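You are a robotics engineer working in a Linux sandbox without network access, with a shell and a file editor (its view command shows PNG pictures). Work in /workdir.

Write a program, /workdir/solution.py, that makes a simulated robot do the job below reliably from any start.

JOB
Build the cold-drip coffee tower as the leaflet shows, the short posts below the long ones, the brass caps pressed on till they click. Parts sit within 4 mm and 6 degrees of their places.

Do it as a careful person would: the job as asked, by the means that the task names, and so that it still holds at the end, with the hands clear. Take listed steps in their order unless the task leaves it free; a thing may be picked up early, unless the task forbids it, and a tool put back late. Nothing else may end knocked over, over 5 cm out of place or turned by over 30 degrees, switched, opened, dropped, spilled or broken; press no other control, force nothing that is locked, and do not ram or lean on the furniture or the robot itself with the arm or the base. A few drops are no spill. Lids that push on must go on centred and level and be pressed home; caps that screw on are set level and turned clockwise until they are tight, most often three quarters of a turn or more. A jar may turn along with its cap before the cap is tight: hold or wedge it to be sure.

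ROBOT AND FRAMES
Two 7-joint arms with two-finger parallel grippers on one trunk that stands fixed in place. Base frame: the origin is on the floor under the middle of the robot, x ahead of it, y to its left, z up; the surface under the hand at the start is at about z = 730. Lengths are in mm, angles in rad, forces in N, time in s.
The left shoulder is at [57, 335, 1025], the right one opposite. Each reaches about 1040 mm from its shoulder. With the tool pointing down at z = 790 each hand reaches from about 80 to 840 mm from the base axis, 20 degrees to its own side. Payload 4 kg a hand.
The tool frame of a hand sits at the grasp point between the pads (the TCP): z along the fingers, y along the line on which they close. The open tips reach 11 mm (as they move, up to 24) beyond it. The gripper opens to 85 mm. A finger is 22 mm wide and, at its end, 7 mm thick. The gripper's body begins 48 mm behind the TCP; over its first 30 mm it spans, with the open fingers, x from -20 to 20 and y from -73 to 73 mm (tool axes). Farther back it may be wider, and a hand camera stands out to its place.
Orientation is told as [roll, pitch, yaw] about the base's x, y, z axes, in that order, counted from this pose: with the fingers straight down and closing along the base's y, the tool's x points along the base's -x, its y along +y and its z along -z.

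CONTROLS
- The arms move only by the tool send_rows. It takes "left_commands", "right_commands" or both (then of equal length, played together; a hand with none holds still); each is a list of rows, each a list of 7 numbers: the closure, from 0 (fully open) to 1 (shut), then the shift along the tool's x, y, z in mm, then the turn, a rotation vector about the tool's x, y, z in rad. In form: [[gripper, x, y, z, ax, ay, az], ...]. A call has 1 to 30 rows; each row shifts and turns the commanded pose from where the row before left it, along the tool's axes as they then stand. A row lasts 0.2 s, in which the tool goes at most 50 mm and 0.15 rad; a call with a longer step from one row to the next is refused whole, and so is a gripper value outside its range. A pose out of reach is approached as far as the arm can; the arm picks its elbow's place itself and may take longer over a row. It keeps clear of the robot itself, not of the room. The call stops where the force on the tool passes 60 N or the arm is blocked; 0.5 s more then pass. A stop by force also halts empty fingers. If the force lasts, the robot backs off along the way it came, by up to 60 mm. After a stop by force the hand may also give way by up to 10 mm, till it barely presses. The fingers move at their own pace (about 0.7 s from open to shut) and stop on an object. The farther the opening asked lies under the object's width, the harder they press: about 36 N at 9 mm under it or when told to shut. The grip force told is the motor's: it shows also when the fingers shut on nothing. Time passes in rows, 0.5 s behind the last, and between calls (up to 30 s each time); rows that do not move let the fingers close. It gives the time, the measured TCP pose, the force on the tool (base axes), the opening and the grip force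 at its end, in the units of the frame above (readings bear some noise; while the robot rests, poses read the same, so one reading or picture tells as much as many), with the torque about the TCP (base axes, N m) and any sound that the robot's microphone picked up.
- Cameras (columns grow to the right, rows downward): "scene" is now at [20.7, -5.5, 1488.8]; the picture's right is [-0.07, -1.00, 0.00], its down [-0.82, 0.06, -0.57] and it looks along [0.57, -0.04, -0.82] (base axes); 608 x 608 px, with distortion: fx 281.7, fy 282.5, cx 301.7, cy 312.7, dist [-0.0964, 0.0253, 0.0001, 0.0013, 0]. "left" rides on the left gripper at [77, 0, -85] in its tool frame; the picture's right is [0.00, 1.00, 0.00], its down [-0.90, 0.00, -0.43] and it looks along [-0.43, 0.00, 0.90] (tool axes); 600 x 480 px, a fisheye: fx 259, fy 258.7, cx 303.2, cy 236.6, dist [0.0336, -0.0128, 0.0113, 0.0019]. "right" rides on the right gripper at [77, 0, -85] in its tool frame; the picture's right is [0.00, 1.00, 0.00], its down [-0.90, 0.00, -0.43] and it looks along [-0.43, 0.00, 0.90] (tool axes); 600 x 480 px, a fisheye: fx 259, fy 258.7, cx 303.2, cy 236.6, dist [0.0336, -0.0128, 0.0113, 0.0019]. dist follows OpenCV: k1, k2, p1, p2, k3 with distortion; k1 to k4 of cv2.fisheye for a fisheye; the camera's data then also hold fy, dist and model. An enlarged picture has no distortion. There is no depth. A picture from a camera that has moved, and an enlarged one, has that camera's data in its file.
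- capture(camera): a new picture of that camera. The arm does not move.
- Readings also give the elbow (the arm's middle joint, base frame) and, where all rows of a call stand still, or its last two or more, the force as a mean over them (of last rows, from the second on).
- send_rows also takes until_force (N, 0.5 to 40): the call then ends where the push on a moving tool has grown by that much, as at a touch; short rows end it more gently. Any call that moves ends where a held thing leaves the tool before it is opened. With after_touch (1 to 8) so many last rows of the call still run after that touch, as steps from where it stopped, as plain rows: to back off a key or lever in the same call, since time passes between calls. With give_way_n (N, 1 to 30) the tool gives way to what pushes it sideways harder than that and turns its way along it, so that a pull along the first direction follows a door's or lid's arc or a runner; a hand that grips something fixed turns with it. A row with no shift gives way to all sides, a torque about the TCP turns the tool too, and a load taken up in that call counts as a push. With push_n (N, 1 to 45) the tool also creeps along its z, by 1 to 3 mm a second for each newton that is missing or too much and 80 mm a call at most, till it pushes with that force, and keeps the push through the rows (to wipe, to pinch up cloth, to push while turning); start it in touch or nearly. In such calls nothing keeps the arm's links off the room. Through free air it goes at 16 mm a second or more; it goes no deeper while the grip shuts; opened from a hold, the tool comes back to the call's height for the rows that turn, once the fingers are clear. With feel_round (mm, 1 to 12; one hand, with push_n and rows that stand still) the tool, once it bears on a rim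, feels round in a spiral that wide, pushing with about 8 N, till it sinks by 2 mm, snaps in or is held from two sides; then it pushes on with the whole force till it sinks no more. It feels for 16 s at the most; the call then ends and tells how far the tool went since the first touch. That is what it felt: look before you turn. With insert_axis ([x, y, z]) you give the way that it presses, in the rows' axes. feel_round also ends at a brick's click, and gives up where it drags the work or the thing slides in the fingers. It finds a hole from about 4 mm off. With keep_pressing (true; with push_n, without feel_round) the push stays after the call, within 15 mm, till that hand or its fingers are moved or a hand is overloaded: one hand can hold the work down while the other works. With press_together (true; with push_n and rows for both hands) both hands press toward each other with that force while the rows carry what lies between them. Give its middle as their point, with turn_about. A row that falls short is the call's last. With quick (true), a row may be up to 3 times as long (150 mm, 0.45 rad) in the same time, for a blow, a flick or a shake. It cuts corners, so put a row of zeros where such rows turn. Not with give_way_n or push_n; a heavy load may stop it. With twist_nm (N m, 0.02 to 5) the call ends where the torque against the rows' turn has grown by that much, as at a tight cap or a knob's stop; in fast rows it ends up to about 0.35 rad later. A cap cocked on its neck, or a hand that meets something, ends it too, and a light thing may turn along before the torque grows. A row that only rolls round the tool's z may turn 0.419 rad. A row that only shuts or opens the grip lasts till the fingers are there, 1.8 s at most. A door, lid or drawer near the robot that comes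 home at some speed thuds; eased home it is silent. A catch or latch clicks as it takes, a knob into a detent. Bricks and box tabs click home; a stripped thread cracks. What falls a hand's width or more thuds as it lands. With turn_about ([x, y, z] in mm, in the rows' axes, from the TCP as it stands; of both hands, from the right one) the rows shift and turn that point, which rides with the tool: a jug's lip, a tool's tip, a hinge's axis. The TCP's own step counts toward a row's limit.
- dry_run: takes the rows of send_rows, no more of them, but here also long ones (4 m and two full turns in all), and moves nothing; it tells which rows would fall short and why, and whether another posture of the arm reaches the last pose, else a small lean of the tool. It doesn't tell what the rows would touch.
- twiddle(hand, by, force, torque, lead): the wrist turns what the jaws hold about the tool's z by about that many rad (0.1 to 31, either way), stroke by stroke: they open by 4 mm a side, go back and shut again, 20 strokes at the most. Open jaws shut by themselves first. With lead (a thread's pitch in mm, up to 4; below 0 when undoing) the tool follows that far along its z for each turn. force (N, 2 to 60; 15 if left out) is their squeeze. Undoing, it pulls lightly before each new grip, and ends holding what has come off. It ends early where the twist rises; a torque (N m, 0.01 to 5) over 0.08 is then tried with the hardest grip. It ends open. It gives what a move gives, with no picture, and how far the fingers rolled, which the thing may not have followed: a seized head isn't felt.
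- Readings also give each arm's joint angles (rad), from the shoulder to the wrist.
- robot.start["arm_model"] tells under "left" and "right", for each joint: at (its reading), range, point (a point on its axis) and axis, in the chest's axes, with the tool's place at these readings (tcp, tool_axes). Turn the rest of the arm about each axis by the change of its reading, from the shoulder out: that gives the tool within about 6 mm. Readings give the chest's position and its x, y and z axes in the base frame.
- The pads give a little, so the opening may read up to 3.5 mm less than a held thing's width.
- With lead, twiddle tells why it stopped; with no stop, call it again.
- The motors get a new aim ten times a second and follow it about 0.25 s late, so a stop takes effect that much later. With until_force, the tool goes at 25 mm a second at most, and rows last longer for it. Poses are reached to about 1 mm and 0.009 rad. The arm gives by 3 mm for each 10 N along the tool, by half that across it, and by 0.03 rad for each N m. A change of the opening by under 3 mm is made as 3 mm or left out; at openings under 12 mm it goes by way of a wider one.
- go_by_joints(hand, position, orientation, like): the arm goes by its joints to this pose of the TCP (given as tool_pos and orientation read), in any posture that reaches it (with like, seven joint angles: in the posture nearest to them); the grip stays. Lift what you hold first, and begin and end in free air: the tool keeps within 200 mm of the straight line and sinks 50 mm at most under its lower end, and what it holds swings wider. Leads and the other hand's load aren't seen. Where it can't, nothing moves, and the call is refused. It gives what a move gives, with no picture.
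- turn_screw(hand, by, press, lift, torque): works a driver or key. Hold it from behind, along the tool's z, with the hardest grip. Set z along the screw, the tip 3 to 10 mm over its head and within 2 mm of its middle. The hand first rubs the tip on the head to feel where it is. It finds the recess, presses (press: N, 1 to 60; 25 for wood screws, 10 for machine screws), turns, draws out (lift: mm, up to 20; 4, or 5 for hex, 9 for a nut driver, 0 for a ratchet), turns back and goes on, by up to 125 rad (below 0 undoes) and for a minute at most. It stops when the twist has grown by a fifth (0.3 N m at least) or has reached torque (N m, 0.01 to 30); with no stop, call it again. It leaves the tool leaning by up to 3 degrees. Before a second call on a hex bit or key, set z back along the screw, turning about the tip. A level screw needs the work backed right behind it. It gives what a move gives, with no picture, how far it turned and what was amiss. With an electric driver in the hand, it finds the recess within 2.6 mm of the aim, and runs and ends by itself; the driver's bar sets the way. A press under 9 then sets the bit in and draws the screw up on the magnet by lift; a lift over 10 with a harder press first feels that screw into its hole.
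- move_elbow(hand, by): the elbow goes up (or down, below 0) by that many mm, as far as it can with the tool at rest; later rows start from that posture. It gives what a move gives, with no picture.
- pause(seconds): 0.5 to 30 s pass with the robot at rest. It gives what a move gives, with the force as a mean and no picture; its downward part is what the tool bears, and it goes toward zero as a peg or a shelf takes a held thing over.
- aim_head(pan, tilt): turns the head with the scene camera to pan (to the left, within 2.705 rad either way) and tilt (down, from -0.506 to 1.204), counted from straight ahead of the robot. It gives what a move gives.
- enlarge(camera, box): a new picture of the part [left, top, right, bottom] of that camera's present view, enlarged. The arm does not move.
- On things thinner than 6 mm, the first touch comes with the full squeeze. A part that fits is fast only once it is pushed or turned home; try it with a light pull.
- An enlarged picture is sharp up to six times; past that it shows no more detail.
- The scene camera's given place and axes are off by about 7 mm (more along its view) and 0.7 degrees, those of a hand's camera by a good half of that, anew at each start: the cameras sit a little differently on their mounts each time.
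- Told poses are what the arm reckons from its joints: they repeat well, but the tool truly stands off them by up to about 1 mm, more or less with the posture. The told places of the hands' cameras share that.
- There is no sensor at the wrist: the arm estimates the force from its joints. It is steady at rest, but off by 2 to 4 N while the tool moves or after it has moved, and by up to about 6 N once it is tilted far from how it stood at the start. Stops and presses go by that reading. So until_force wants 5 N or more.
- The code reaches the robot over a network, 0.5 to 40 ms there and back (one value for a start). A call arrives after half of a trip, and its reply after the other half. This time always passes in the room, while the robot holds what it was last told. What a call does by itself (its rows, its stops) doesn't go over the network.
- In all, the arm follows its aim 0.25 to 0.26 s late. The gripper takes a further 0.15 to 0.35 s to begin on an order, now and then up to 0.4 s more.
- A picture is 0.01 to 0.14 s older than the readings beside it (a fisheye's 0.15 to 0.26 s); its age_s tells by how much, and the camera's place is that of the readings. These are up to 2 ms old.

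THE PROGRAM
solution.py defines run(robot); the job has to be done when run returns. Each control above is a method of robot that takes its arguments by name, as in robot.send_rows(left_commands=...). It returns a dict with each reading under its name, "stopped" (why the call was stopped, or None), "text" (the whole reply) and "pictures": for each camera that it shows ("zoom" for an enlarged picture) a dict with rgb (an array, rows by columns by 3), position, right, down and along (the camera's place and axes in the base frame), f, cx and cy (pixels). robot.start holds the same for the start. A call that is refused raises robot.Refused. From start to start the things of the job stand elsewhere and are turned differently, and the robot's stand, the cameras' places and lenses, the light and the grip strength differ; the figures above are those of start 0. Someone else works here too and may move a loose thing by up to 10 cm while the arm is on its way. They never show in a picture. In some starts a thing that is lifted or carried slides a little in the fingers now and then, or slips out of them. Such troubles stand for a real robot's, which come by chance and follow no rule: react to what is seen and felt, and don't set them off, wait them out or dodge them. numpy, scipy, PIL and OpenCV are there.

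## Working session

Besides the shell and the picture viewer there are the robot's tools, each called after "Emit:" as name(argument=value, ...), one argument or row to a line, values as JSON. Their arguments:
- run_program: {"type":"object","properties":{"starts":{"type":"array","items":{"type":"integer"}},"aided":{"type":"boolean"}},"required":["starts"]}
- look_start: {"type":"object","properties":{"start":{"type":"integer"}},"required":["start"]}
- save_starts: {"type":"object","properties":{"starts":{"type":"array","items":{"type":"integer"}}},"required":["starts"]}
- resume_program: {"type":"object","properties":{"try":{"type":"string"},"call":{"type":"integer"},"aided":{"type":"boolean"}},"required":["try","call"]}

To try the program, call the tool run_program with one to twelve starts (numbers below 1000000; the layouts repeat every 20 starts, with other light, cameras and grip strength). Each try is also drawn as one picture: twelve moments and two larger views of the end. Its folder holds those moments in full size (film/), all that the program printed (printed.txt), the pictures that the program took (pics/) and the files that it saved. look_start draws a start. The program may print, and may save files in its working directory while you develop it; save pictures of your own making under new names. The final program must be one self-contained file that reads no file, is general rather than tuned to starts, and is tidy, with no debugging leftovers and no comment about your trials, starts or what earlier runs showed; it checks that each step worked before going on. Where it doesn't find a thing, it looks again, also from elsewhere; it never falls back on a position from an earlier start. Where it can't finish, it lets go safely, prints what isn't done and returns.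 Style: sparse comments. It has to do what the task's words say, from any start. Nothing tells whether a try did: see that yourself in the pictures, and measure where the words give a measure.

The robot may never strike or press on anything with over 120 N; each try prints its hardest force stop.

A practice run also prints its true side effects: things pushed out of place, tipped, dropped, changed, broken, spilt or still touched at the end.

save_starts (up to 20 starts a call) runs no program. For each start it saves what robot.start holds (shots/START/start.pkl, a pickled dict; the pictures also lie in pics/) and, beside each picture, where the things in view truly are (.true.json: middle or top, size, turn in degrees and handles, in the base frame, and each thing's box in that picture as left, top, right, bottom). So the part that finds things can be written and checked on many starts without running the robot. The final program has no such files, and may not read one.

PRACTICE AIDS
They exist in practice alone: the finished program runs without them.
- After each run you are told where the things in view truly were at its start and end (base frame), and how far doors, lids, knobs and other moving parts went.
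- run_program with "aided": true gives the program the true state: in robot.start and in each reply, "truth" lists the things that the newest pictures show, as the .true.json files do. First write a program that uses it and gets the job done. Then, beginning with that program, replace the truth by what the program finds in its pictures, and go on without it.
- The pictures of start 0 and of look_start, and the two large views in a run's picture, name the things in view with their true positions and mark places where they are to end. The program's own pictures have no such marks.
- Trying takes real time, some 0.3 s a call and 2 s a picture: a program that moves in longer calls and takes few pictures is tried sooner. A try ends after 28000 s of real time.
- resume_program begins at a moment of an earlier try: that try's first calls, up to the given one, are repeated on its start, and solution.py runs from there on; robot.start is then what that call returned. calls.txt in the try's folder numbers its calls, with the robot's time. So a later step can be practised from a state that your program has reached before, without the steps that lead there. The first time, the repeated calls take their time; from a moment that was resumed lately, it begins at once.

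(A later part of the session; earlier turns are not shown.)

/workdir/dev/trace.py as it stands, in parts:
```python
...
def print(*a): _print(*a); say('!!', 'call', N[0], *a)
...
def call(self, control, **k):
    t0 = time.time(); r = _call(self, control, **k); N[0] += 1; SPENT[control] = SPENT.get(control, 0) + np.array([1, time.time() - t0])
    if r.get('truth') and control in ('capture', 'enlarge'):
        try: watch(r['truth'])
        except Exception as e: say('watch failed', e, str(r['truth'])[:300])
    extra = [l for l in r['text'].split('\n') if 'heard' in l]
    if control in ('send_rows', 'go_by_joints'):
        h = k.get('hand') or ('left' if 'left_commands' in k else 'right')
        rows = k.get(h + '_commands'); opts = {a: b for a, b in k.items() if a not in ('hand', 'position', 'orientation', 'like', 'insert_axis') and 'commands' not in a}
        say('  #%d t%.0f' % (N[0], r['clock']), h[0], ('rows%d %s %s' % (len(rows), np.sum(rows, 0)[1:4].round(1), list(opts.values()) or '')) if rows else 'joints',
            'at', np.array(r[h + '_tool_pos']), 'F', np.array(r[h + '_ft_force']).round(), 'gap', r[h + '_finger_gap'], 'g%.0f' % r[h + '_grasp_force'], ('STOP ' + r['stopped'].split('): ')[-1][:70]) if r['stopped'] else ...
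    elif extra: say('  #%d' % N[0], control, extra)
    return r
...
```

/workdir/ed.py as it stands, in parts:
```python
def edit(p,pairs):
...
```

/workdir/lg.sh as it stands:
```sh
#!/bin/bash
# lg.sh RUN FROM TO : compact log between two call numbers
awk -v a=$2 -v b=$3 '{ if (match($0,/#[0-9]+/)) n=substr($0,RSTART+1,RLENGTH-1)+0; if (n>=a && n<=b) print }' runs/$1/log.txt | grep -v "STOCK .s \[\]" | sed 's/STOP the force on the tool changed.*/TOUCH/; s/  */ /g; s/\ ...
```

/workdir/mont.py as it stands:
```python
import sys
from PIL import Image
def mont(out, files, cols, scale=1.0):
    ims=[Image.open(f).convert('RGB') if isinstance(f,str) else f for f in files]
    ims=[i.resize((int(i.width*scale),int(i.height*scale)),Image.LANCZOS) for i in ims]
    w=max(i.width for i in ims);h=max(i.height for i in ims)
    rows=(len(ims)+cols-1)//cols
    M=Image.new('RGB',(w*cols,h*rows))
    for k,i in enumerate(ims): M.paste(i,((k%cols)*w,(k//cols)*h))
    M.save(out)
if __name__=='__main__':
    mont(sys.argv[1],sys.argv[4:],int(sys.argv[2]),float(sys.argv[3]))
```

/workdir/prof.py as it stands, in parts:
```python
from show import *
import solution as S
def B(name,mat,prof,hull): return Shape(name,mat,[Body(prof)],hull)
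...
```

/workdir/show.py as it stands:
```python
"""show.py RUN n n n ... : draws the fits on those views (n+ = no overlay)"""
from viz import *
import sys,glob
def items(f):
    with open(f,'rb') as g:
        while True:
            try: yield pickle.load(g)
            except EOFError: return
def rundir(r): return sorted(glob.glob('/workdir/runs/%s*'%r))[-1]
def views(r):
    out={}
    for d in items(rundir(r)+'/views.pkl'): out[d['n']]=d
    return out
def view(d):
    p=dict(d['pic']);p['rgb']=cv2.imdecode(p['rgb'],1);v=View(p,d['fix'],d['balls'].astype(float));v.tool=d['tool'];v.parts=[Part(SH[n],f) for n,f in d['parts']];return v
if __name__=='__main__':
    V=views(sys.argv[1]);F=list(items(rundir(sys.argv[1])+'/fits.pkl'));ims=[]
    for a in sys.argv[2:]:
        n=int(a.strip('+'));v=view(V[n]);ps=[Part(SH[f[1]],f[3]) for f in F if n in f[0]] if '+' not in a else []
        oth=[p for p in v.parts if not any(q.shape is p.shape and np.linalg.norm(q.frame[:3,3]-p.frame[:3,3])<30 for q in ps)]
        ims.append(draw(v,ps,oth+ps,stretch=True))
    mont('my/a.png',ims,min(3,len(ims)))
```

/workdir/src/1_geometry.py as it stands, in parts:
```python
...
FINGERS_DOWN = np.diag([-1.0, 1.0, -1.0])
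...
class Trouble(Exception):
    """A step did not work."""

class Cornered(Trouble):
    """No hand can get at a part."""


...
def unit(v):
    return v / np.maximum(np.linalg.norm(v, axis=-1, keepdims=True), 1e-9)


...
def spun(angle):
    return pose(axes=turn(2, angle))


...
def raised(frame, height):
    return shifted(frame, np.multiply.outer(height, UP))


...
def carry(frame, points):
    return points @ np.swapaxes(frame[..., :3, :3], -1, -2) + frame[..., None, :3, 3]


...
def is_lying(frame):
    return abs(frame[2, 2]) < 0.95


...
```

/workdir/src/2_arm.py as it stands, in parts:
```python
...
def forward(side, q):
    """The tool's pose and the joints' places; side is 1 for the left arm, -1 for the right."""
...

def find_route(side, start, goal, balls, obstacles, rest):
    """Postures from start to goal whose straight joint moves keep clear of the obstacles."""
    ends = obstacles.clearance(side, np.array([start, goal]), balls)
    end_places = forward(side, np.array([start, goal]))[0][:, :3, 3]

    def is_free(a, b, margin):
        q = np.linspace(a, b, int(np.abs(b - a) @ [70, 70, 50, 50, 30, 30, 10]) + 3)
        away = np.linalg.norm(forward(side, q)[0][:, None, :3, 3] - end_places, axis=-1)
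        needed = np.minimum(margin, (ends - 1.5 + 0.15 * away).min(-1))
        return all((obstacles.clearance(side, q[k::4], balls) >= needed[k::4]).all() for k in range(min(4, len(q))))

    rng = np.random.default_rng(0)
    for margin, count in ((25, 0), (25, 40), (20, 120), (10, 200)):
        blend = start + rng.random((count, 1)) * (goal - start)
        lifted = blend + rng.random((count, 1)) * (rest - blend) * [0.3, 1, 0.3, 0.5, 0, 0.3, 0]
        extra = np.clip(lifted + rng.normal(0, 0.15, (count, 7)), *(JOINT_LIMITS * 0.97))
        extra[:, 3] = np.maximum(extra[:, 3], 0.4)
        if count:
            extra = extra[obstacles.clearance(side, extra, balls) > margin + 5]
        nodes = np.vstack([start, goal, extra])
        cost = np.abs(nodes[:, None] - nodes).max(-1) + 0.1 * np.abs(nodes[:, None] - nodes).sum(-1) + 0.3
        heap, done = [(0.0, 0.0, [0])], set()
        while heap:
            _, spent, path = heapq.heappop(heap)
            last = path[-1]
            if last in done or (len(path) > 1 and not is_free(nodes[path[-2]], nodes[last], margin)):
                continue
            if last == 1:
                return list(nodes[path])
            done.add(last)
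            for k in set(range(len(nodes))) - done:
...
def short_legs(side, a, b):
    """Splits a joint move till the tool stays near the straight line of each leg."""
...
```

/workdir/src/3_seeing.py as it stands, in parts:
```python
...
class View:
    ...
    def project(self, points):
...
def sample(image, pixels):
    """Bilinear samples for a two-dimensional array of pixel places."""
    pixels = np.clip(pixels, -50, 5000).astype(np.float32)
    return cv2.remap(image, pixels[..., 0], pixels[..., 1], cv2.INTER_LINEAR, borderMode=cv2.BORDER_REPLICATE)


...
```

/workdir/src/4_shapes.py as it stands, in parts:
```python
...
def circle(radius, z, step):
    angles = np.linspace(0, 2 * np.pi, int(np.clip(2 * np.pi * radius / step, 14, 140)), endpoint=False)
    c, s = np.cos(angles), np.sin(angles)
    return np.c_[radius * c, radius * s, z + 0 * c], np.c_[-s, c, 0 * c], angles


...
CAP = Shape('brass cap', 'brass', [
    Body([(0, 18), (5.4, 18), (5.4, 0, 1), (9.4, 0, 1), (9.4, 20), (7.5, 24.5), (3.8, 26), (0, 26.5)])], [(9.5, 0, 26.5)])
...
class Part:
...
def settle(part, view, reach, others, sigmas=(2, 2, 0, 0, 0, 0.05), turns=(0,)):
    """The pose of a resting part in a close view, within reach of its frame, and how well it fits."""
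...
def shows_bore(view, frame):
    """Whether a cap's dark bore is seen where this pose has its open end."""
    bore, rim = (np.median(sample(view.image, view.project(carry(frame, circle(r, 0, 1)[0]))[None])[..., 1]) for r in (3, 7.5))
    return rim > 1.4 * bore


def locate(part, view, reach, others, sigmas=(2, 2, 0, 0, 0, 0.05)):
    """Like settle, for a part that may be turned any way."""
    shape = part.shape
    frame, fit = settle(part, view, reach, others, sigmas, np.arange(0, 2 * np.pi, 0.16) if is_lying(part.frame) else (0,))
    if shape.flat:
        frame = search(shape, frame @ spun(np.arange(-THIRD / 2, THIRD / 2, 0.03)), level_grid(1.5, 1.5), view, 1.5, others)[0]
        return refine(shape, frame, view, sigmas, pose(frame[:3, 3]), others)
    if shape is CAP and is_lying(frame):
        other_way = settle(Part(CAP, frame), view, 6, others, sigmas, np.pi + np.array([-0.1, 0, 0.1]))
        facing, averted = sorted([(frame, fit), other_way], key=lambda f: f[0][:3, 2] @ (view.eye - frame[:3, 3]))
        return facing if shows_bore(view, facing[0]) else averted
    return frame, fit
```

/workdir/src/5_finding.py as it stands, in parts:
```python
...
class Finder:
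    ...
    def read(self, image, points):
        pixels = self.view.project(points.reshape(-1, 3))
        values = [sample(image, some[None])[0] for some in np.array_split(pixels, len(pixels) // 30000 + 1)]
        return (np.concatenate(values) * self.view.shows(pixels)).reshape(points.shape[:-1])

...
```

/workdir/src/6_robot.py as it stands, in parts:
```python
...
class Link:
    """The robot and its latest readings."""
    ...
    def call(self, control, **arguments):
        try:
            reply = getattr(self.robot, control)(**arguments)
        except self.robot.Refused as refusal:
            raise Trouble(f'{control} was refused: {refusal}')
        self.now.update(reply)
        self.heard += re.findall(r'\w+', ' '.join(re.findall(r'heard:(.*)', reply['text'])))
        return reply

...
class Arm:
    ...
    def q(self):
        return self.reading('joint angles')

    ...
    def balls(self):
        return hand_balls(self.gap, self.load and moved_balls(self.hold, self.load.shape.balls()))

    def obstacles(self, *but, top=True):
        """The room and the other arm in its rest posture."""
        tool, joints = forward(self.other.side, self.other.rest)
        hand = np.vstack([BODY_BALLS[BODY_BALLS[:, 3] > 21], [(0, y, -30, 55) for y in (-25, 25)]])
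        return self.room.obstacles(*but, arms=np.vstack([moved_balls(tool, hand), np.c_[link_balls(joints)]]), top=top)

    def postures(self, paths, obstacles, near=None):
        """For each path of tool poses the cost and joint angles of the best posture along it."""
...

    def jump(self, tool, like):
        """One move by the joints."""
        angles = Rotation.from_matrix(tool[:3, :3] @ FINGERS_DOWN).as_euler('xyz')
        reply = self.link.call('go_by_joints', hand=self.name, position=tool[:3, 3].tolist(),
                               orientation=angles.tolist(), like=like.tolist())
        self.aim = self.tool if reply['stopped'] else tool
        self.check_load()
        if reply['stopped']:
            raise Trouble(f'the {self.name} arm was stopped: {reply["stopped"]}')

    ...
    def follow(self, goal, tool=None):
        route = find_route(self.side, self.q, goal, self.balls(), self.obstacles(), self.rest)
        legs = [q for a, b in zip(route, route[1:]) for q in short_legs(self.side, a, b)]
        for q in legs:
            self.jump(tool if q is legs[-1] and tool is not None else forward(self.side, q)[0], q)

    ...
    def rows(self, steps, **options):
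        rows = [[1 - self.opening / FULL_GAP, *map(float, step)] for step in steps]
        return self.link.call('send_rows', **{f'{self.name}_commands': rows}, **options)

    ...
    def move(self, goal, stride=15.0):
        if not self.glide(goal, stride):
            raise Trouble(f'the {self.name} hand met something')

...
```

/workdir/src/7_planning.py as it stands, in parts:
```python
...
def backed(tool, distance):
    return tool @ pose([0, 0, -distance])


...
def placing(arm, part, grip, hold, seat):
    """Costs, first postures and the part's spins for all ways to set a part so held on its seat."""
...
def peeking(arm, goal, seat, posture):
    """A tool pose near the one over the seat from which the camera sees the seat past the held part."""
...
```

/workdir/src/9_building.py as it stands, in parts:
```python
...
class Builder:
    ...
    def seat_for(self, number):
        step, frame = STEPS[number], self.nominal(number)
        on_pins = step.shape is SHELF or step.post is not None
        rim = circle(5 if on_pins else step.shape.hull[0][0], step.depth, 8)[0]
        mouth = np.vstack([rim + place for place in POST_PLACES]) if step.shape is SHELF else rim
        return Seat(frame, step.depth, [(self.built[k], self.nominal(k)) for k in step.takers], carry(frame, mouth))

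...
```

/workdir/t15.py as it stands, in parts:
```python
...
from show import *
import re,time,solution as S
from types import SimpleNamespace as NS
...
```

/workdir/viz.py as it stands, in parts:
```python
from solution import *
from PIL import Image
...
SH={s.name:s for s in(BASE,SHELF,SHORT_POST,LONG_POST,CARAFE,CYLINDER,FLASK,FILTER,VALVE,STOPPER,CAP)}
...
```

View /workdir/runs/016_start23/film.png

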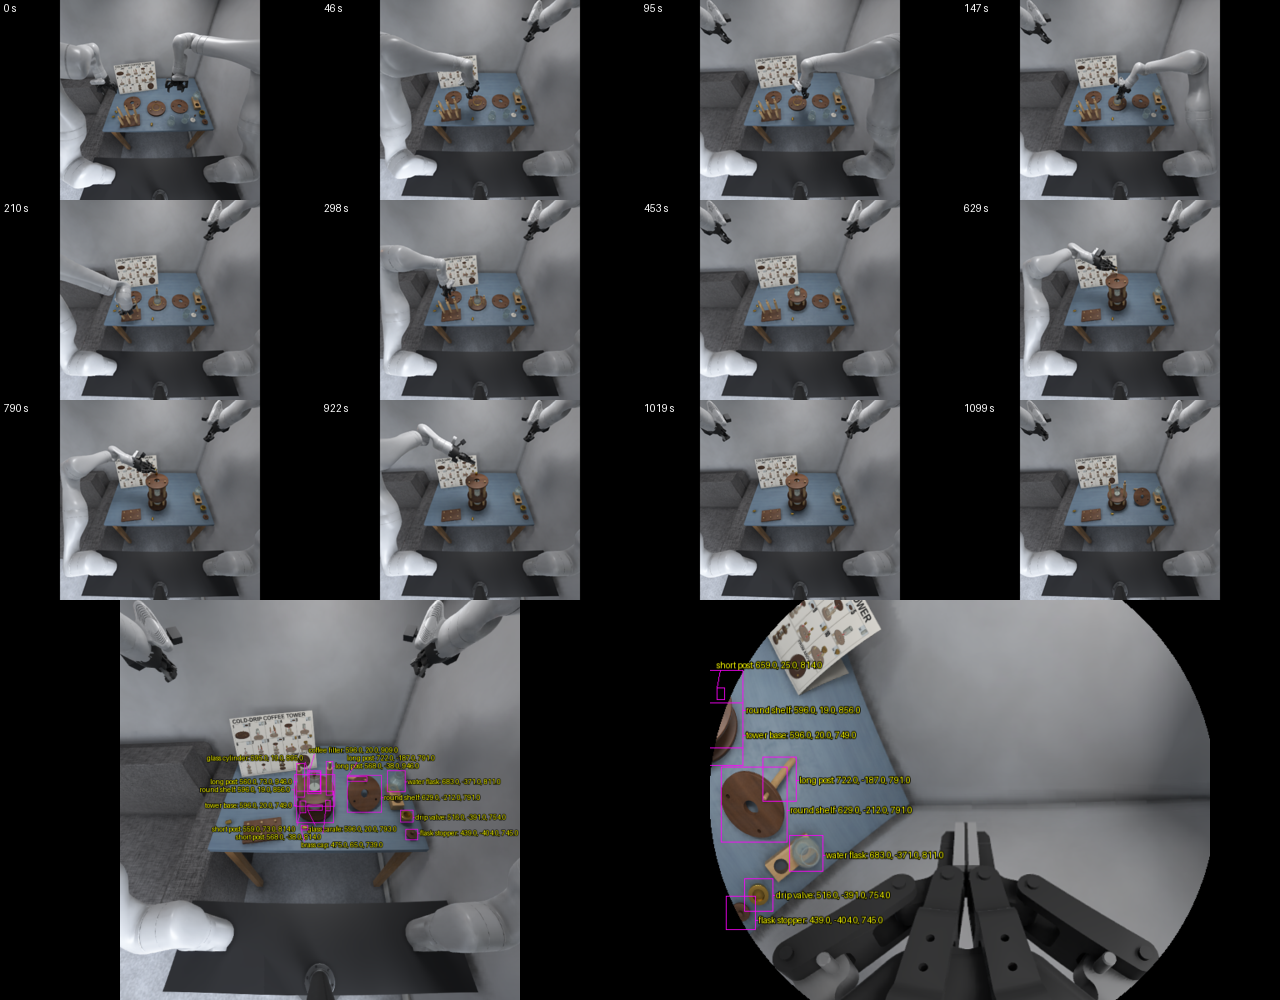

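```bash
cd /workdir; ./lg.sh 016_start25 397 432; echo ...; ./lg.sh 016_start25 510 623 | grep -E "PLAN|locate|SEATED|!!"; ./lg.sh 016_start27 712 720
```

```text
 #399 l joints at [604.8 276 1073.6] F [0 2 0] gap 0.0 g22 
 #400 l joints at [701.8 458.6 1305.4] F [-2 1 -1] gap 0.0 g22 
 SCENE 410
 STOCK 0s ['drip valve [454 -419 760]']
PLAN brass cap [504 55 1014] left cost 14.7 w19 lean 70 head -76 0s
 #411 l joints at [577.5 288.1 1057.4] F [-1 3 -1] gap 0.0 g22 
 #412 l joints at [482.3 145.1 1064.6] F [-2 4 -1] gap 0.0 g23 
 #413 l rows1 [0 0 0] at [482.3 145.1 1064.6] F [-2 4 -1] gap 30.8 g0 
 locate 414 brass cap [502.7 54.2 1014 ] moved [-1.6 -0.6 0 ] rot [0 0 0] 0.95 ERR [-0.3 -0.8 -1.8] tilt 0/0
 #415 l rows3 [28.7 0 -10.4] at [482.1 145.2 1095.7] F [0 4 -1] gap 30.8 g0 
 #416 l rows24 [-2.1 1.7 94 ] at [500.8 60.1 1061.2] F [0 6 -2] gap 0.0 g23 
 #417 l rows1 [3.8 0 -1.4] at [500.7 60.6 1065.1] F [0 5 -2] gap 0.0 g22 
 #418 l rows7 [0 0 -60] at [486.8 115.4 1085.5] F [0 3 -1] gap 0.0 g22 
 fit 419 brass cap [503 54.9 1014 ] moved [0.3 0.7 0 ] rot [0 0 0] 0.99 ERR [0 -0.1 -1.8] tilt 0/0
STATE 13 call 419 real 1532
PLAN brass cap [335 59 739] left cost 32.6 w19 lean 105 head 162 1s
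 #420 l joints at [348.3 54.9 835.4] F [2 1 2] gap 0.0 g23 
 #421 l rows1 [0 0 0] at [348.3 55 835.4] F [2 1 2] gap 30.8 g0 
 locate 422 brass cap [339.8 58 739.4] moved [5.2 -1.4 0 ] rot [0 0 -3.2] 0.64 ERR [-175.6 7.8 -289.6] tilt 0/90
PLAN brass cap [340 58 739] left cost 30.4 w19 lean 90 head 36 1s
 #423 l joints at [329.7 62.2 838.7] F [0 2 1] gap 30.8 g0 
 #424 l rows1 [0 0 0] at [329.9 62.1 838.6] F [0 2 1] gap 30.8 g0 
 locate 425 brass cap [316.8 67.3 739.4] moved [-22.9 9.3 0 ] rot [0 0 178.9] 0.89 ERR [-173.9 7.3 -289.6] tilt 0/90
PLAN brass cap [317 67 739] left cost 35.8 w19 lean 80 head 157 1s
 #426 l joints at [347.6 54.6 837.3] F [2 1 0] gap 30.8 g0 
 #427 l rows1 [0 0 0] at [347.6 54.7 837.5] F [2 1 0] gap 30.8 g0 
 locate 428 brass cap [339.4 58.2 739.4] moved [22.5 -9.2 0 ] rot [0 0 -179] 0.65 ERR [-176 8 -289.6] tilt 0/90
PLAN brass cap [339 58 739] left cost 30.6 w19 lean 90 head 141 1s
 #429 l joints at [329.2 61.9 838.7] F [2 1 0] gap 30.8 g0 
 #430 l rows1 [0 0 0] at [329.3 62 838.7] F [2 0 0] gap 30.8 g0 
 locate 431 brass cap [316.8 67.2 739.4] moved [-22.6 9 0 ] rot [0 0 179] 0.89 ERR [-174 7.2 -289.6] tilt 0/90
!! call 431 Trouble: the brass cap looks different from each side.
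STATE 13_1 call 431 real 1576
...
PLAN brass cap [317 67 739] left cost 31.5 w19 lean 90 head -164 1s
 locate 527 brass cap [316.2 67.4 739.4] moved [-0.7 0.3 0 ] rot [0 0 0.1] 0.94 ERR [-174.5 7.4 -289.6] tilt 0/90
PLAN brass cap [316 67 739] right cost 37.3 w19 lean 80 head 157 1s
 locate 534 brass cap [338.2 59.1 739.4] moved [22 -8.2 0 ] rot [0 0 -178.4] 0.66 ERR [-177.2 8.8 -289.6] tilt 0/90
PLAN flask stopper [340 -109 730] right cost 3.1 w14 lean 30 head 150 1s
 locate 538 flask stopper [341.3 -109.2 730 ] moved [1.8 -0.2 0 ] rot [0 0 0] 0.96 ERR [0.3 -0.2 0 ] tilt 0/0
 SEATED flask stopper left -0.5 off nominal [0 0]
PLAN flask stopper [542 257 730] left cost 1.1 w14 lean 30 head -75 1s
 locate 562 flask stopper [542.2 256.8 730 ] moved [0.3 0.1 0 ] rot [0 0 0] 0.97 ERR [0.2 -0.2 0 ] tilt 0/0
 SEATED flask stopper left -0.2 off nominal [0 0]
PLAN flask stopper [542 255 730] left cost 1.1 w14 lean 30 head -75 1s
 locate 583 flask stopper [542.7 254.7 730 ] moved [0.2 -0.1 0 ] rot [0 0 0] 0.97 ERR [-0.3 0.7 0 ] tilt 0/0
 SEATED flask stopper left -0.2 off nominal [0 0]
PLAN flask stopper [542 255 730] left cost 1.1 w14 lean 30 head -75 1s
 locate 604 flask stopper [542.5 255.2 730 ] moved [0.3 0 0 ] rot [0 0 0] 0.97 ERR [0.5 0.2 0 ] tilt 0/0
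 SEATED flask stopper left -0.1 off nominal [0 0]
!! call 622 Trouble: the brass cap cannot be taken so that it goes on its seat.
 #713 l rows4 [-0.1 0.6 55 ] at [400.5 140.6 781.9] F [0 0 0] gap 31.2 g0 
 settle 714 brass cap [381.5 125.3 739.4] moved [-0.2 -0.1 0 ] rot [0 0 -0.1] 0.90 ERR [-261.1 129.5 -288.6] tilt 0/90
 #715 l rows5 [-0.2 0 25 ] [8] at [397 137.1 757.7] F [0 1 1] gap 31.2 g0 
 #716 l rows1 [0 0 0] at [397.1 137.1 757.8] F [0 1 1] gap 18.8 g48 
 settle 717 brass cap [381.5 124.9 739.3] moved [0.1 -0.4 -0.1] rot [0.1 -0.2 0.4] 0.85 ERR [-261.1 129.2 -288.6] tilt 0/90
 #718 l rows8 [-10.4 0 -59.1] at [397.2 137.9 818 ] F [-1 1 -1] gap 18.8 g48 
 hold 719 brass cap [381.8 125.5 799.2] moved [0 0 0] rot [0 0 0] 0.89 0.90 0.90 0.90 ERR [-260.9 129.8 -228.7] tilt 0/90
!! call 719 Trouble: go_by_joints was refused: it found no way there; nothing moved.
STATE 11_7 call 719 real 2840
```

```bash
cd /workdir; cat show2.py; python3 show2.py 016_start25:422 016_start25:425 016_start25:428 016_start25:534; python3 -c "
from PIL import Image; print(Image.open('my/a.png').size)"
```

```text
"""show2.py RUN:n ... : last fit on that view, cropped"""
from show import *
ims=[];C={}
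for a in sys.argv[1:]:
    r,n=a.split(':');n=int(n)
    if r not in C: C[r]=views(r),list(items(rundir(r)+'/fits.pkl'))
    V,F=C[r];v=view(V[n]);f=[f for f in F if n in f[0]][0];p=Part(SH[f[1]],f[3])
    ims.append(draw(v,[p],[q for q in v.parts if not(q.shape is p.shape and apart(q.frame,p.frame)<30)],stretch=True,crop=600))
mont('my/a.png',ims,3)
(1800, 1200)
```

View /workdir/my/a.png

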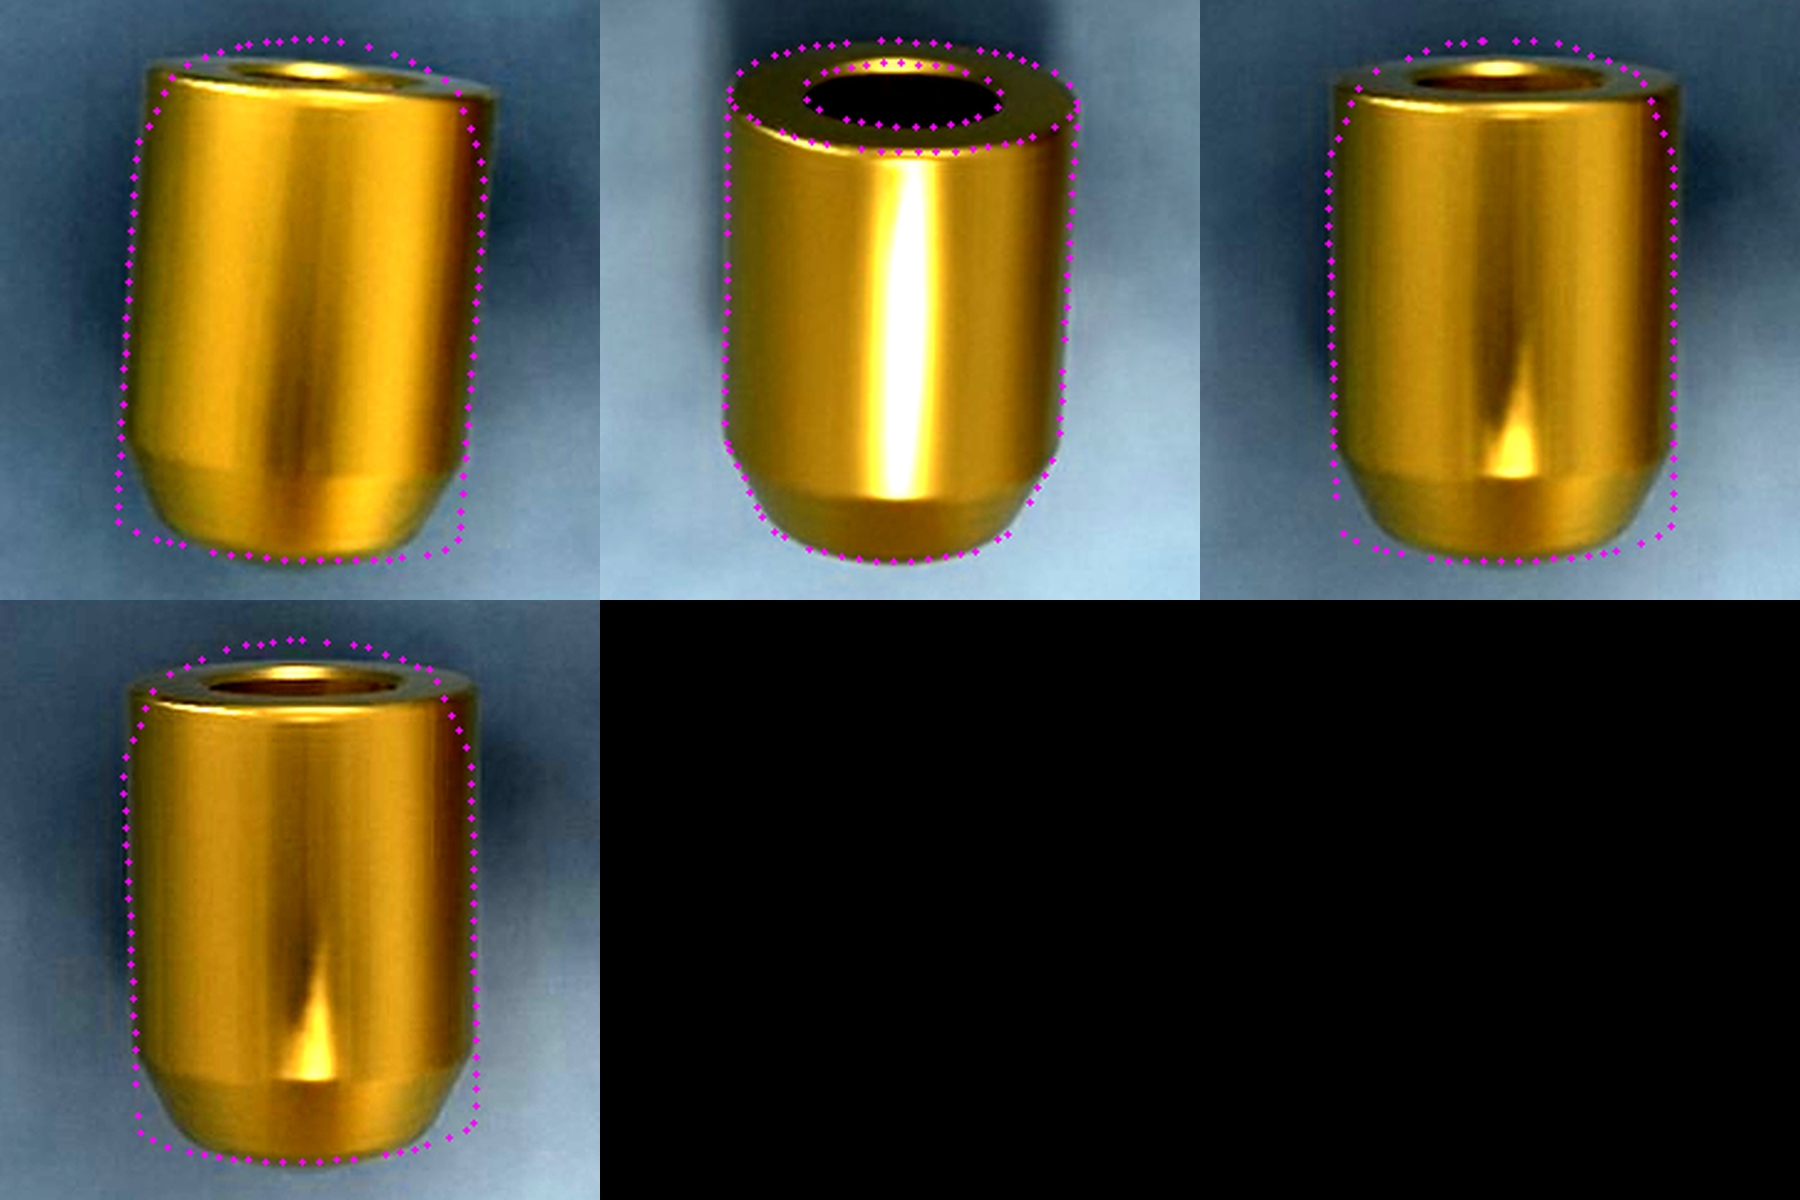

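```bash
cd /workdir; cat show.py; cat > t16.py <<'E'
"""cap direction cues on all logged locate views"""
from show import *
import re
cv2.setNumThreads(1)
for r in sys.argv[1:]:
    V=views(r);F=list(items(rundir(r)+'/fits.pkl'))
    ns=[int(n) for n in re.findall(r'locate (\d+) brass cap',open(rundir(r)+'/log.txt').read())]
    for n in ns:
        f=[f for f in F if n in f[0] and f[1]=='brass cap'][0]
        if not is_lying(f[3]): continue
        v=view(V[n]);others=[q for q in v.parts if not(q.shape is CAP and np.linalg.norm(q.middle-Part(CAP,f[3]).middle)<30)]
        a=settle(Part(CAP,f[3]),v,3,others);b=settle(Part(CAP,f[3]),v,6,others,turns=np.pi+np.array([-.1,0,.1]))
        facing,averted=sorted([a,b],key=lambda f:f[0][:3,2]@(v.eye-f[0][:3,3]))
        fr=facing[0]
        bore,rim=(np.median(sample(v.image,v.project(carry(fr,circle(r_,0,1)[0]))[None])[...,1]) for r_ in (3,7.5))
        print(r,n,'cos %.2f facing %.2f averted %.2f ratio %.2f chosen %s'%(-fr[:3,2]@unit(v.eye-fr[:3,3]),facing[1],averted[1],rim/bore,'F' if facing is a else 'A'),flush=True)
E
python3 t16.py 014_start21 014_start22 014_start35 016_start23 016_start25 016_start26 016_start27 | sort -k4 -n | awk '{print $1,$2,$4,$6,$8,$10,$12}' | column -c 200
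```

```text
"""show.py RUN n n n ... : draws the fits on those views (n+ = no overlay)"""
from viz import *
import sys,glob
def items(f):
    with open(f,'rb') as g:
        while True:
            try: yield pickle.load(g)
            except EOFError: return
def rundir(r): return sorted(glob.glob('/workdir/runs/%s*'%r))[-1]
def views(r):
    out={}
    for d in items(rundir(r)+'/views.pkl'): out[d['n']]=d
    return out
def view(d):
    p=dict(d['pic']);p['rgb']=cv2.imdecode(p['rgb'],1);v=View(p,d['fix'],d['balls'].astype(float));v.tool=d['tool'];v.parts=[Part(SH[n],f) for n,f in d['parts']];return v
if __name__=='__main__':
    V=views(sys.argv[1]);F=list(items(rundir(sys.argv[1])+'/fits.pkl'));ims=[]
    for a in sys.argv[2:]:
        n=int(a.strip('+'));v=view(V[n]);ps=[Part(SH[f[1]],f[3]) for f in F if n in f[0]] if '+' not in a else []
        oth=[p for p in v.parts if not any(q.shape is p.shape and np.linalg.norm(q.frame[:3,3]-p.frame[:3,3])<30 for q in ps)]
        ims.append(draw(v,ps,oth+ps,stretch=True))
    mont('my/a.png',ims,min(3,len(ims)))bash: column: command not found
Traceback (most recent call last):
  File "/workdir/t16.py", line 16, in <module>
    print(r,n,'cos %.2f facing %.2f averted %.2f ratio %.2f chosen %s'%(-fr[:3,2]@unit(v.eye-fr[:3,3]),facing[1],averted[1],rim/bore,'F' if facing is a else 'A'),flush=True)
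    ~~~~~^^^^^^^^^^^^^^^^^^^^^^^^^^^^^^^^^^^^^^^^^^^^^^^^^^^^^^^^^^^^^^^^^^^^^^^^^^^^^^^^^^^^^^^^^^^^^^^^^^^^^^^^^^^^^^^^^^^^^^^^^^^^^^^^^^^^^^^^^^^^^^^^^^^^^^^^^^^^^^^^^^^^
TypeError: print() got an unexpected keyword argument 'flush'
```

```bash
cd /workdir; head -5 viz.py; cat > build.sh <<'E'
#!/bin/bash
cd /workdir; cat src/[0-9]*.py > core.py; cp core.py solution.py
for d in "$@"; do cat dev/$d.py >> solution.py; done
python3 -m py_compile solution.py
E
sed -i 's/from solution import/from core import/; s/import solution as S/import core as S/; s/,solution as S/,core as S/' viz.py t*.py prof*.py; ./build.sh trace
python3 t16.py 014_start21 014_start22 014_start35 016_start23 016_start25 016_start26 016_start27 | sort -k4 -n | awk '{print $1,$2,$4,$6,$8,$10,$12}' | paste - - -
```

```text
from solution import *
from PIL import Image
from mont import mont
def draw(v,parts,others=(),k=1.0,crop=None,stretch=False):
    im=v.picture['rgb'].astype(float)
016_start23 605 0.06 0.68 0.96 1.03 A	016_start25 422 0.08 0.86 0.63 1.01 A	016_start25 428 0.13 0.88 0.65 1.09 A
016_start25 448 0.13 0.88 0.64 1.08 A	016_start25 454 0.13 0.88 0.63 1.09 A	016_start25 474 0.13 0.88 0.62 1.06 A
016_start25 480 0.13 0.89 0.63 1.12 A	016_start25 500 0.13 0.86 0.65 1.16 A	016_start25 506 0.13 0.89 0.65 1.08 A
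016_start25 534 0.13 0.89 0.65 1.13 A	016_start25 425 0.31 0.88 0.70 1.48 F	016_start26 307 0.31 0.44 0.93 1.00 A
016_start26 615 0.31 0.50 0.94 1.02 A	016_start25 350 0.32 0.89 0.73 1.49 F	016_start25 431 0.32 0.88 0.69 1.48 F
016_start25 451 0.32 0.88 0.70 1.59 F	016_start25 457 0.32 0.88 0.70 1.59 F	016_start25 477 0.32 0.88 0.69 1.50 F
016_start25 483 0.32 0.87 0.69 1.53 F	016_start25 503 0.32 0.88 0.68 1.50 F	016_start25 509 0.32 0.88 0.69 1.53 F
016_start25 527 0.33 0.51 0.94 0.98 A	016_start27 522 0.47 0.47 0.92 0.99 A	016_start27 345 0.48 0.47 0.94 1.01 A
016_start23 512 0.49 0.48 0.96 0.98 A	016_start26 529 0.50 0.51 0.92 1.03 A	016_start27 616 0.50 0.48 0.92 1.00 A
016_start27 712 0.50 0.43 0.90 1.00 A	016_start27 749 0.50 0.47 0.89 1.00 A	016_start25 319 0.51 0.86 0.93 2.11 F
016_start26 331 0.51 0.44 0.95 0.98 A	016_start26 640 0.51 0.47 0.95 0.89 A	016_start27 709 0.51 0.84 0.75 1.59 F
014_start22 415 0.52 0.85 0.81 2.29 F	016_start23 602 0.52 0.87 0.90 2.27 F	016_start27 324 0.56 0.90 0.87 2.67 F
016_start23 420 0.62 0.88 0.80 2.15 F	014_start35 356 0.63 0.89 0.84 2.16 F	016_start23 335 0.63 0.45 0.95 0.98 A
014_start35 296 0.64 0.51 0.96 1.00 A	014_start35 326 0.64 0.49 0.95 0.91 A	016_start23 630 0.64 0.48 0.94 0.94 A
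016_start27 426 0.64 0.47 0.93 0.95 A	014_start21 324 0.65 0.89 0.81 1.83 F	016_start23 423 0.65 0.55 0.96 0.97 A
016_start25 322 0.65 0.46 0.92 1.04 A	016_start26 304 0.65 0.86 0.89 1.99 F	016_start26 360 0.65 0.45 0.93 0.98 A
016_start26 438 0.65 0.87 0.87 1.95 F	016_start26 441 0.65 0.48 0.92 1.06 A	014_start22 418 0.66 0.42 0.95 1.05 A
016_start25 353 0.66 0.54 0.93 0.93 A	014_start22 315 0.67 0.51 0.97 1.01 A	014_start22 342 0.67 0.59 0.95 0.96 A
014_start22 363 0.67 0.49 0.95 1.02 A	014_start35 299 0.67 0.51 0.96 0.99 A	014_start35 329 0.67 0.50 0.95 0.94 A
014_start35 359 0.67 0.55 0.95 0.93 A	014_start21 327 0.68 0.47 0.93 1.01 A	
```

```bash
cd /workdir; ls runs/016_start27 | head -8; grep -n "" runs/016_start27/calls.txt | sed -n '716,726p' | cut -c1-330; ./lg.sh 016_start27 700 730 | grep -E "PLAN|joints|!!"
```

```text
calls.txt
cameras.pkl
film
film.png
fits.pkl
log.txt
pics
printed.txt
716:716 1065.7 s send_rows
717:717 1066.2 s enlarge
718:718 1068.6 s send_rows
719:719 1069.1 s enlarge
720:720 1072.4 s pause
721:721 1073.3 s go_by_joints
722:722 1073.8 s enlarge
723:723 1075.0 s send_rows
724:724 1075.8 s go_by_joints
725:725 1076.4 s enlarge
726:726 1077.5 s go_by_joints
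 #703 l joints at [625.7 320.5 1101 ] F [0 1 1] gap 31.2 g0 
 #704 l joints at [465.7 80.2 909.4] F [0 1 0] gap 31.2 g0 
PLAN brass cap [396 139 739] left cost 9.9 w19 lean 80 head 35 0s
 #706 l joints at [341.3 9 856 ] F [1 1 -1] gap 31.2 g0 
 #707 l joints at [369.1 118.7 837.3] F [0 1 -1] gap 31.2 g0 
PLAN brass cap [381 126 739] left cost 10.0 w19 lean 80 head -141 0s
 #710 l joints at [407.4 146.7 836.6] F [-1 2 0] gap 31.2 g0 
!! call 719 Trouble: go_by_joints was refused: it found no way there; nothing moved.
 #721 l joints at [405.1 142.4 813.3] F [-1 1 -1] gap 18.8 g47 
 #724 l joints at [397 138.4 799.5] F [0 1 0] gap 18.8 g47 
 #726 l joints at [397.4 137.7 794.7] F [0 1 0] gap 18.8 g48 
```

```bash
cd /workdir; cat > st.py <<'E'
"""load(run,name) -> builder with a dummy link"""
from viz import *
import core, pickle
np.set_printoptions(precision=2,suppress=True,linewidth=200)
def load(run,name):
    link=Link.__new__(Link);link.now={};link.heard=[];link.cameras=pickle.load(open('runs/%s/cameras.pkl'%run,'rb'))
    class U(pickle.Unpickler):
        def persistent_load(s,i): return {'shape':lambda:SH[i[1]],'link':lambda:link,'none':lambda:None,'class':lambda:getattr(core,i[1])}[i[0]]()
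    n,b=U(open('runs/%s/state_%s.pkl'%(run,name),'rb')).load()
    return b
def put(arm,q,gap=30):
    T=forward(arm.side,q)[0];n=arm.link.now
    n[arm.name+'_tool_pos']=T[:3,3];n[arm.name+'_orientation']=Rotation.from_matrix(T[:3,:3]@FINGERS_DOWN).as_euler('xyz');n[arm.name+'_joint angles']=q;n[arm.name+'_finger_gap']=gap
E
cat > t17.py <<'E'
from st import *
b=load('016_start27','11_7');L,R=b.arms;put(R,R.rest)
c,q=L.postures(backed(raised(L.aim,-60),80)[None,None],L.obstacles(top=False));print(c,q)
c,q=L.postures(L.aim[None,None],L.obstacles(top=False),near=q[0,0]);print(c,q);put(L,q[0,0],18.8)
seat=b.seat_for(11);cost,q,spins=placing(L,L.load,L.grip,L.hold,seat);k=(cost+0.5*np.abs(q-L.q).max(1)).argmin()
tool,post=peeking(L,seat.frame@spun(spins[k]),seat,q[k]);print(post)
route=find_route(1,L.q,post,L.balls(),L.obstacles(),L.rest);print(np.array(route))
legs=[q for a,b in zip(route,route[1:]) for q in short_legs(1,a,b)];print(np.array(legs))
for q in np.linspace(L.q,legs[0],9): T,J=forward(1,q);print(T[:3,3],T[:3,2],J[3],J[5])
E
python3 t17.py
```

```text
[0.66] [[[ 0.36  0.54  0.    1.91 -0.21  0.79 -0.88]]]
[1.24] [[[ 0.39  0.57 -0.    1.95 -0.23  0.72 -0.88]]]
[ 0.02  0.87  0.    1.27 -1.44  1.44  2.14]
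[[ 0.39  0.57 -0.    1.95 -0.23  0.72 -0.88]
 [-0.26  0.35  0.16  1.33 -1.32  1.5   1.53]
 [ 0.02  0.87  0.    1.27 -1.44  1.44  2.14]]
[[-0.26  0.35  0.16  1.33 -1.32  1.5   1.53]
 [ 0.02  0.87  0.    1.27 -1.44  1.44  2.14]]
[397.06 137.6  818.49] [-0.14 -0.11 -0.98] [ 272.43  247.54 1378.6 ] [ 439.19  170.98 1123.34]
[428.94 133.64 851.03] [-0.13 -0.23 -0.97] [ 269.07  268.2  1384.76] [ 467.96  203.42 1150.07]
[464.07 130.86 890.93] [-0.09 -0.35 -0.93] [ 263.66  287.77 1390.64] [ 491.4   240.34 1179.18]
[501.41 131.78 939.16] [-0.02 -0.48 -0.88] [ 256.36  306.06 1396.24] [ 508.65  280.79 1210.39]
[538.59 138.49 996.12] [ 0.06 -0.6  -0.8 ] [ 247.35  322.88 1401.56] [ 519.04  323.66 1243.41]
[ 572.29  152.23 1061.44] [ 0.16 -0.7  -0.7 ] [ 236.83  338.06 1406.6 ] [ 522.12  367.73 1277.92]
[ 598.72  173.02 1133.87] [ 0.26 -0.77 -0.58] [ 225.01  351.47 1411.34] [ 517.67  411.68 1313.57]
[ 614.28  199.61 1211.35] [ 0.35 -0.82 -0.45] [ 212.14  362.99 1415.79] [ 505.71  454.17 1350.02]
[ 616.17  229.63 1291.05] [ 0.42 -0.85 -0.31] [ 198.43  372.53 1419.93] [ 486.54  493.88 1386.89]
```

```bash
cd /workdir; for r in 014_start22 016_start23; do grep -B3 -A6 "left the tool\|slipped" runs/$r/log.txt | grep -E "joints|rows|TRUE|slipped" | sed 's/  */ /g; s/the commanded pose is now the measured o//' | cut -c1-175; echo; done; grep -c . runs/016_start23/calls.txt; sed -n '612,615p' runs/016_start23/calls.txt
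```

```text
 #57 t111 r rows5 [-0.2 0.1 24.9] [8] at [457.9 -35.1 819.4] F [-1. 0. 2.] gap 61.2 g0 
 #58 t112 r rows1 [0. 0. 0.] at [457.8 -35.5 819.6] F [-1. -0. 2.] gap 47.3 g41 
 #60 t115 r rows8 [ 30. 0. -52.] at [457.3 -36. 866.4] F [-1. 0. 2.] gap 36.0 g0 STOP the held thing left the tool;  
 #62 t120 r joints at [ 713.6 -296.6 1305.7] F [0. 1. 3.] gap 0.0 g32 
 TRUE new place #64 glass carafe [460. -31. 773.] tilt 0 from nearest 3
 #348 t585 l rows8 [-20.5 -0. -56.4] at [579.2 393.5 817.9] F [ 1. 1. -3.] gap 18.7 g42 
 #350 t592 l joints at [ 684.8 224.9 1053.3] F [0. 2. 0.] gap 0.0 g34 STOP the held thing left the tool;  ['heard: thud']
!! call 350 Trouble: the brass cap slipped out of the fingers.
 #352 t598 l joints at [ 701.5 458.7 1306. ] F [-1. 2. -0.] gap 0.0 g33 
 #361 t606 l joints at [763.7 271.3 832.2] F [-1. 2. 0.] gap 0.0 g34 

 #611 t1000 r rows8 [ 15.5 0. -58. ] at [420.2 58.8 818. ] F [ 1. -1. -1.] gap 18.8 g37 
 #613 t1008 r joints at [389.5 67.7 957.6] F [ 1. -0. -0.] gap 18.8 g37 
 #614 t1013 r joints at [ 495.6 -127.8 1094.9] F [ 1. -1. 1.] gap 0.0 g30 STOP the held thing left the tool;  ['heard: thud']
!! call 614 Trouble: the brass cap slipped out of the fingers.
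 #616 t1018 r joints at [ 713.4 -294.9 1305.6] F [2. 1. 2.] gap 0.0 g29 
 TRUE new place #618 brass cap [475. 65. 739.] tilt 90 from nearest 48

664
612 1001.0 s enlarge
613 1008.0 s go_by_joints
614 1012.6 s go_by_joints
615 1014.7 s pause
```

```bash
cd /workdir; rm -rf old/src3; cp -r src old/src3; python3 - <<'E'
from ed import edit
edit('src/1_geometry.py',[('''class Cornered(Trouble):''','''class Refusal(Trouble):
    """The robot would not take a call."""


class Cornered(Trouble):''')])
edit('src/4_shapes.py',[("return facing if shows_bore(view, facing[0]) else averted","return facing if facing[1] > averted[1] - 0.15 or shows_bore(view, facing[0]) else averted")])
edit('src/2_arm.py',[
('''def find_route(side, start, goal, balls, obstacles, rest):
    """Postures from start to goal whose straight joint moves keep clear of the obstacles."""''',
'''def find_route(side, start, goal, balls, obstacles, rest, laden):
    """Postures from start to goal whose straight joint moves keep clear of the obstacles; a load is kept low."""'''),
("((25, 0), (25, 40), (20, 120), (10, 200))","((25, 0), (25, 150), (20, 200), (10, 300))"),
("lifted + rng.normal(0, 0.15, (count, 7))","lifted + rng.normal(0, 0.15, (count, 7)) * rng.random((count, 1)) ** 0.5"),
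('''        heap, done = [(0.0, 0.0, [0])], set()
''','''        cost += 0.004 * laden * np.maximum(forward(side, nodes)[0][:, 2, 3] - end_places[:, 2].max(), 0)
        heap, done = [(0.0, 0.0, [0])], set()
''')])
edit('src/6_robot.py',[
("raise Trouble(f'{control} was refused: {refusal}')","raise Refusal(f'{control} was refused: {refusal}')"),
(('    def jump(self, tool, like):',"        self.aim = self.tool if reply['stopped'] else tool\n"),
'''    def jump(self, tool, like, splits=4):
        """One move by the joints; one that is refused is made in halves, and a short one by rows."""
        angles = Rotation.from_matrix(tool[:3, :3] @ FINGERS_DOWN).as_euler('xyz')
        try:
            reply = self.link.call('go_by_joints', hand=self.name, position=tool[:3, 3].tolist(),
                                   orientation=angles.tolist(), like=like.tolist())
        except Refusal:
            if np.abs(like - self.q).max() < 0.2:
                return self.move(tool)
            if not splits:
                raise
            halfway = (self.q + like) / 2
            self.jump(forward(self.side, halfway)[0], halfway, splits - 1)
            return self.jump(tool, like, splits - 1)
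        self.aim = self.tool if reply['stopped'] else tool
'''),
("self.obstacles(), self.rest)\n        legs","self.obstacles(), self.rest, self.load is not None)\n        legs")])
E
cat ed.py; sed -n '/def jump/,/def travel/p' src/6_robot.py
```

```text
def edit(p,pairs):
    s=open(p).read()
    for a,b in pairs:
        if isinstance(a,tuple):
            i=s.index(a[0]);j=s.index(a[1],i) if a[1] else len(s);s=s[:i]+b+s[j:]
        else:
            assert a in s,(p,a);s=s.replace(a,b)
    open(p,'w').write(s)
    def jump(self, tool, like, splits=4):
        """One move by the joints; one that is refused is made in halves, and a short one by rows."""
        angles = Rotation.from_matrix(tool[:3, :3] @ FINGERS_DOWN).as_euler('xyz')
        try:
            reply = self.link.call('go_by_joints', hand=self.name, position=tool[:3, 3].tolist(),
                                   orientation=angles.tolist(), like=like.tolist())
        except Refusal:
            if np.abs(like - self.q).max() < 0.2:
                return self.move(tool)
            if not splits:
                raise
            halfway = (self.q + like) / 2
            self.jump(forward(self.side, halfway)[0], halfway, splits - 1)
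            return self.jump(tool, like, splits - 1)
        self.aim = self.tool if reply['stopped'] else tool
        self.aim = self.tool if reply['stopped'] else tool
        self.check_load()
        if reply['stopped']:
            raise Trouble(f'the {self.name} arm was stopped: {reply["stopped"]}')

    def travel(self, goal, tool=None):
```

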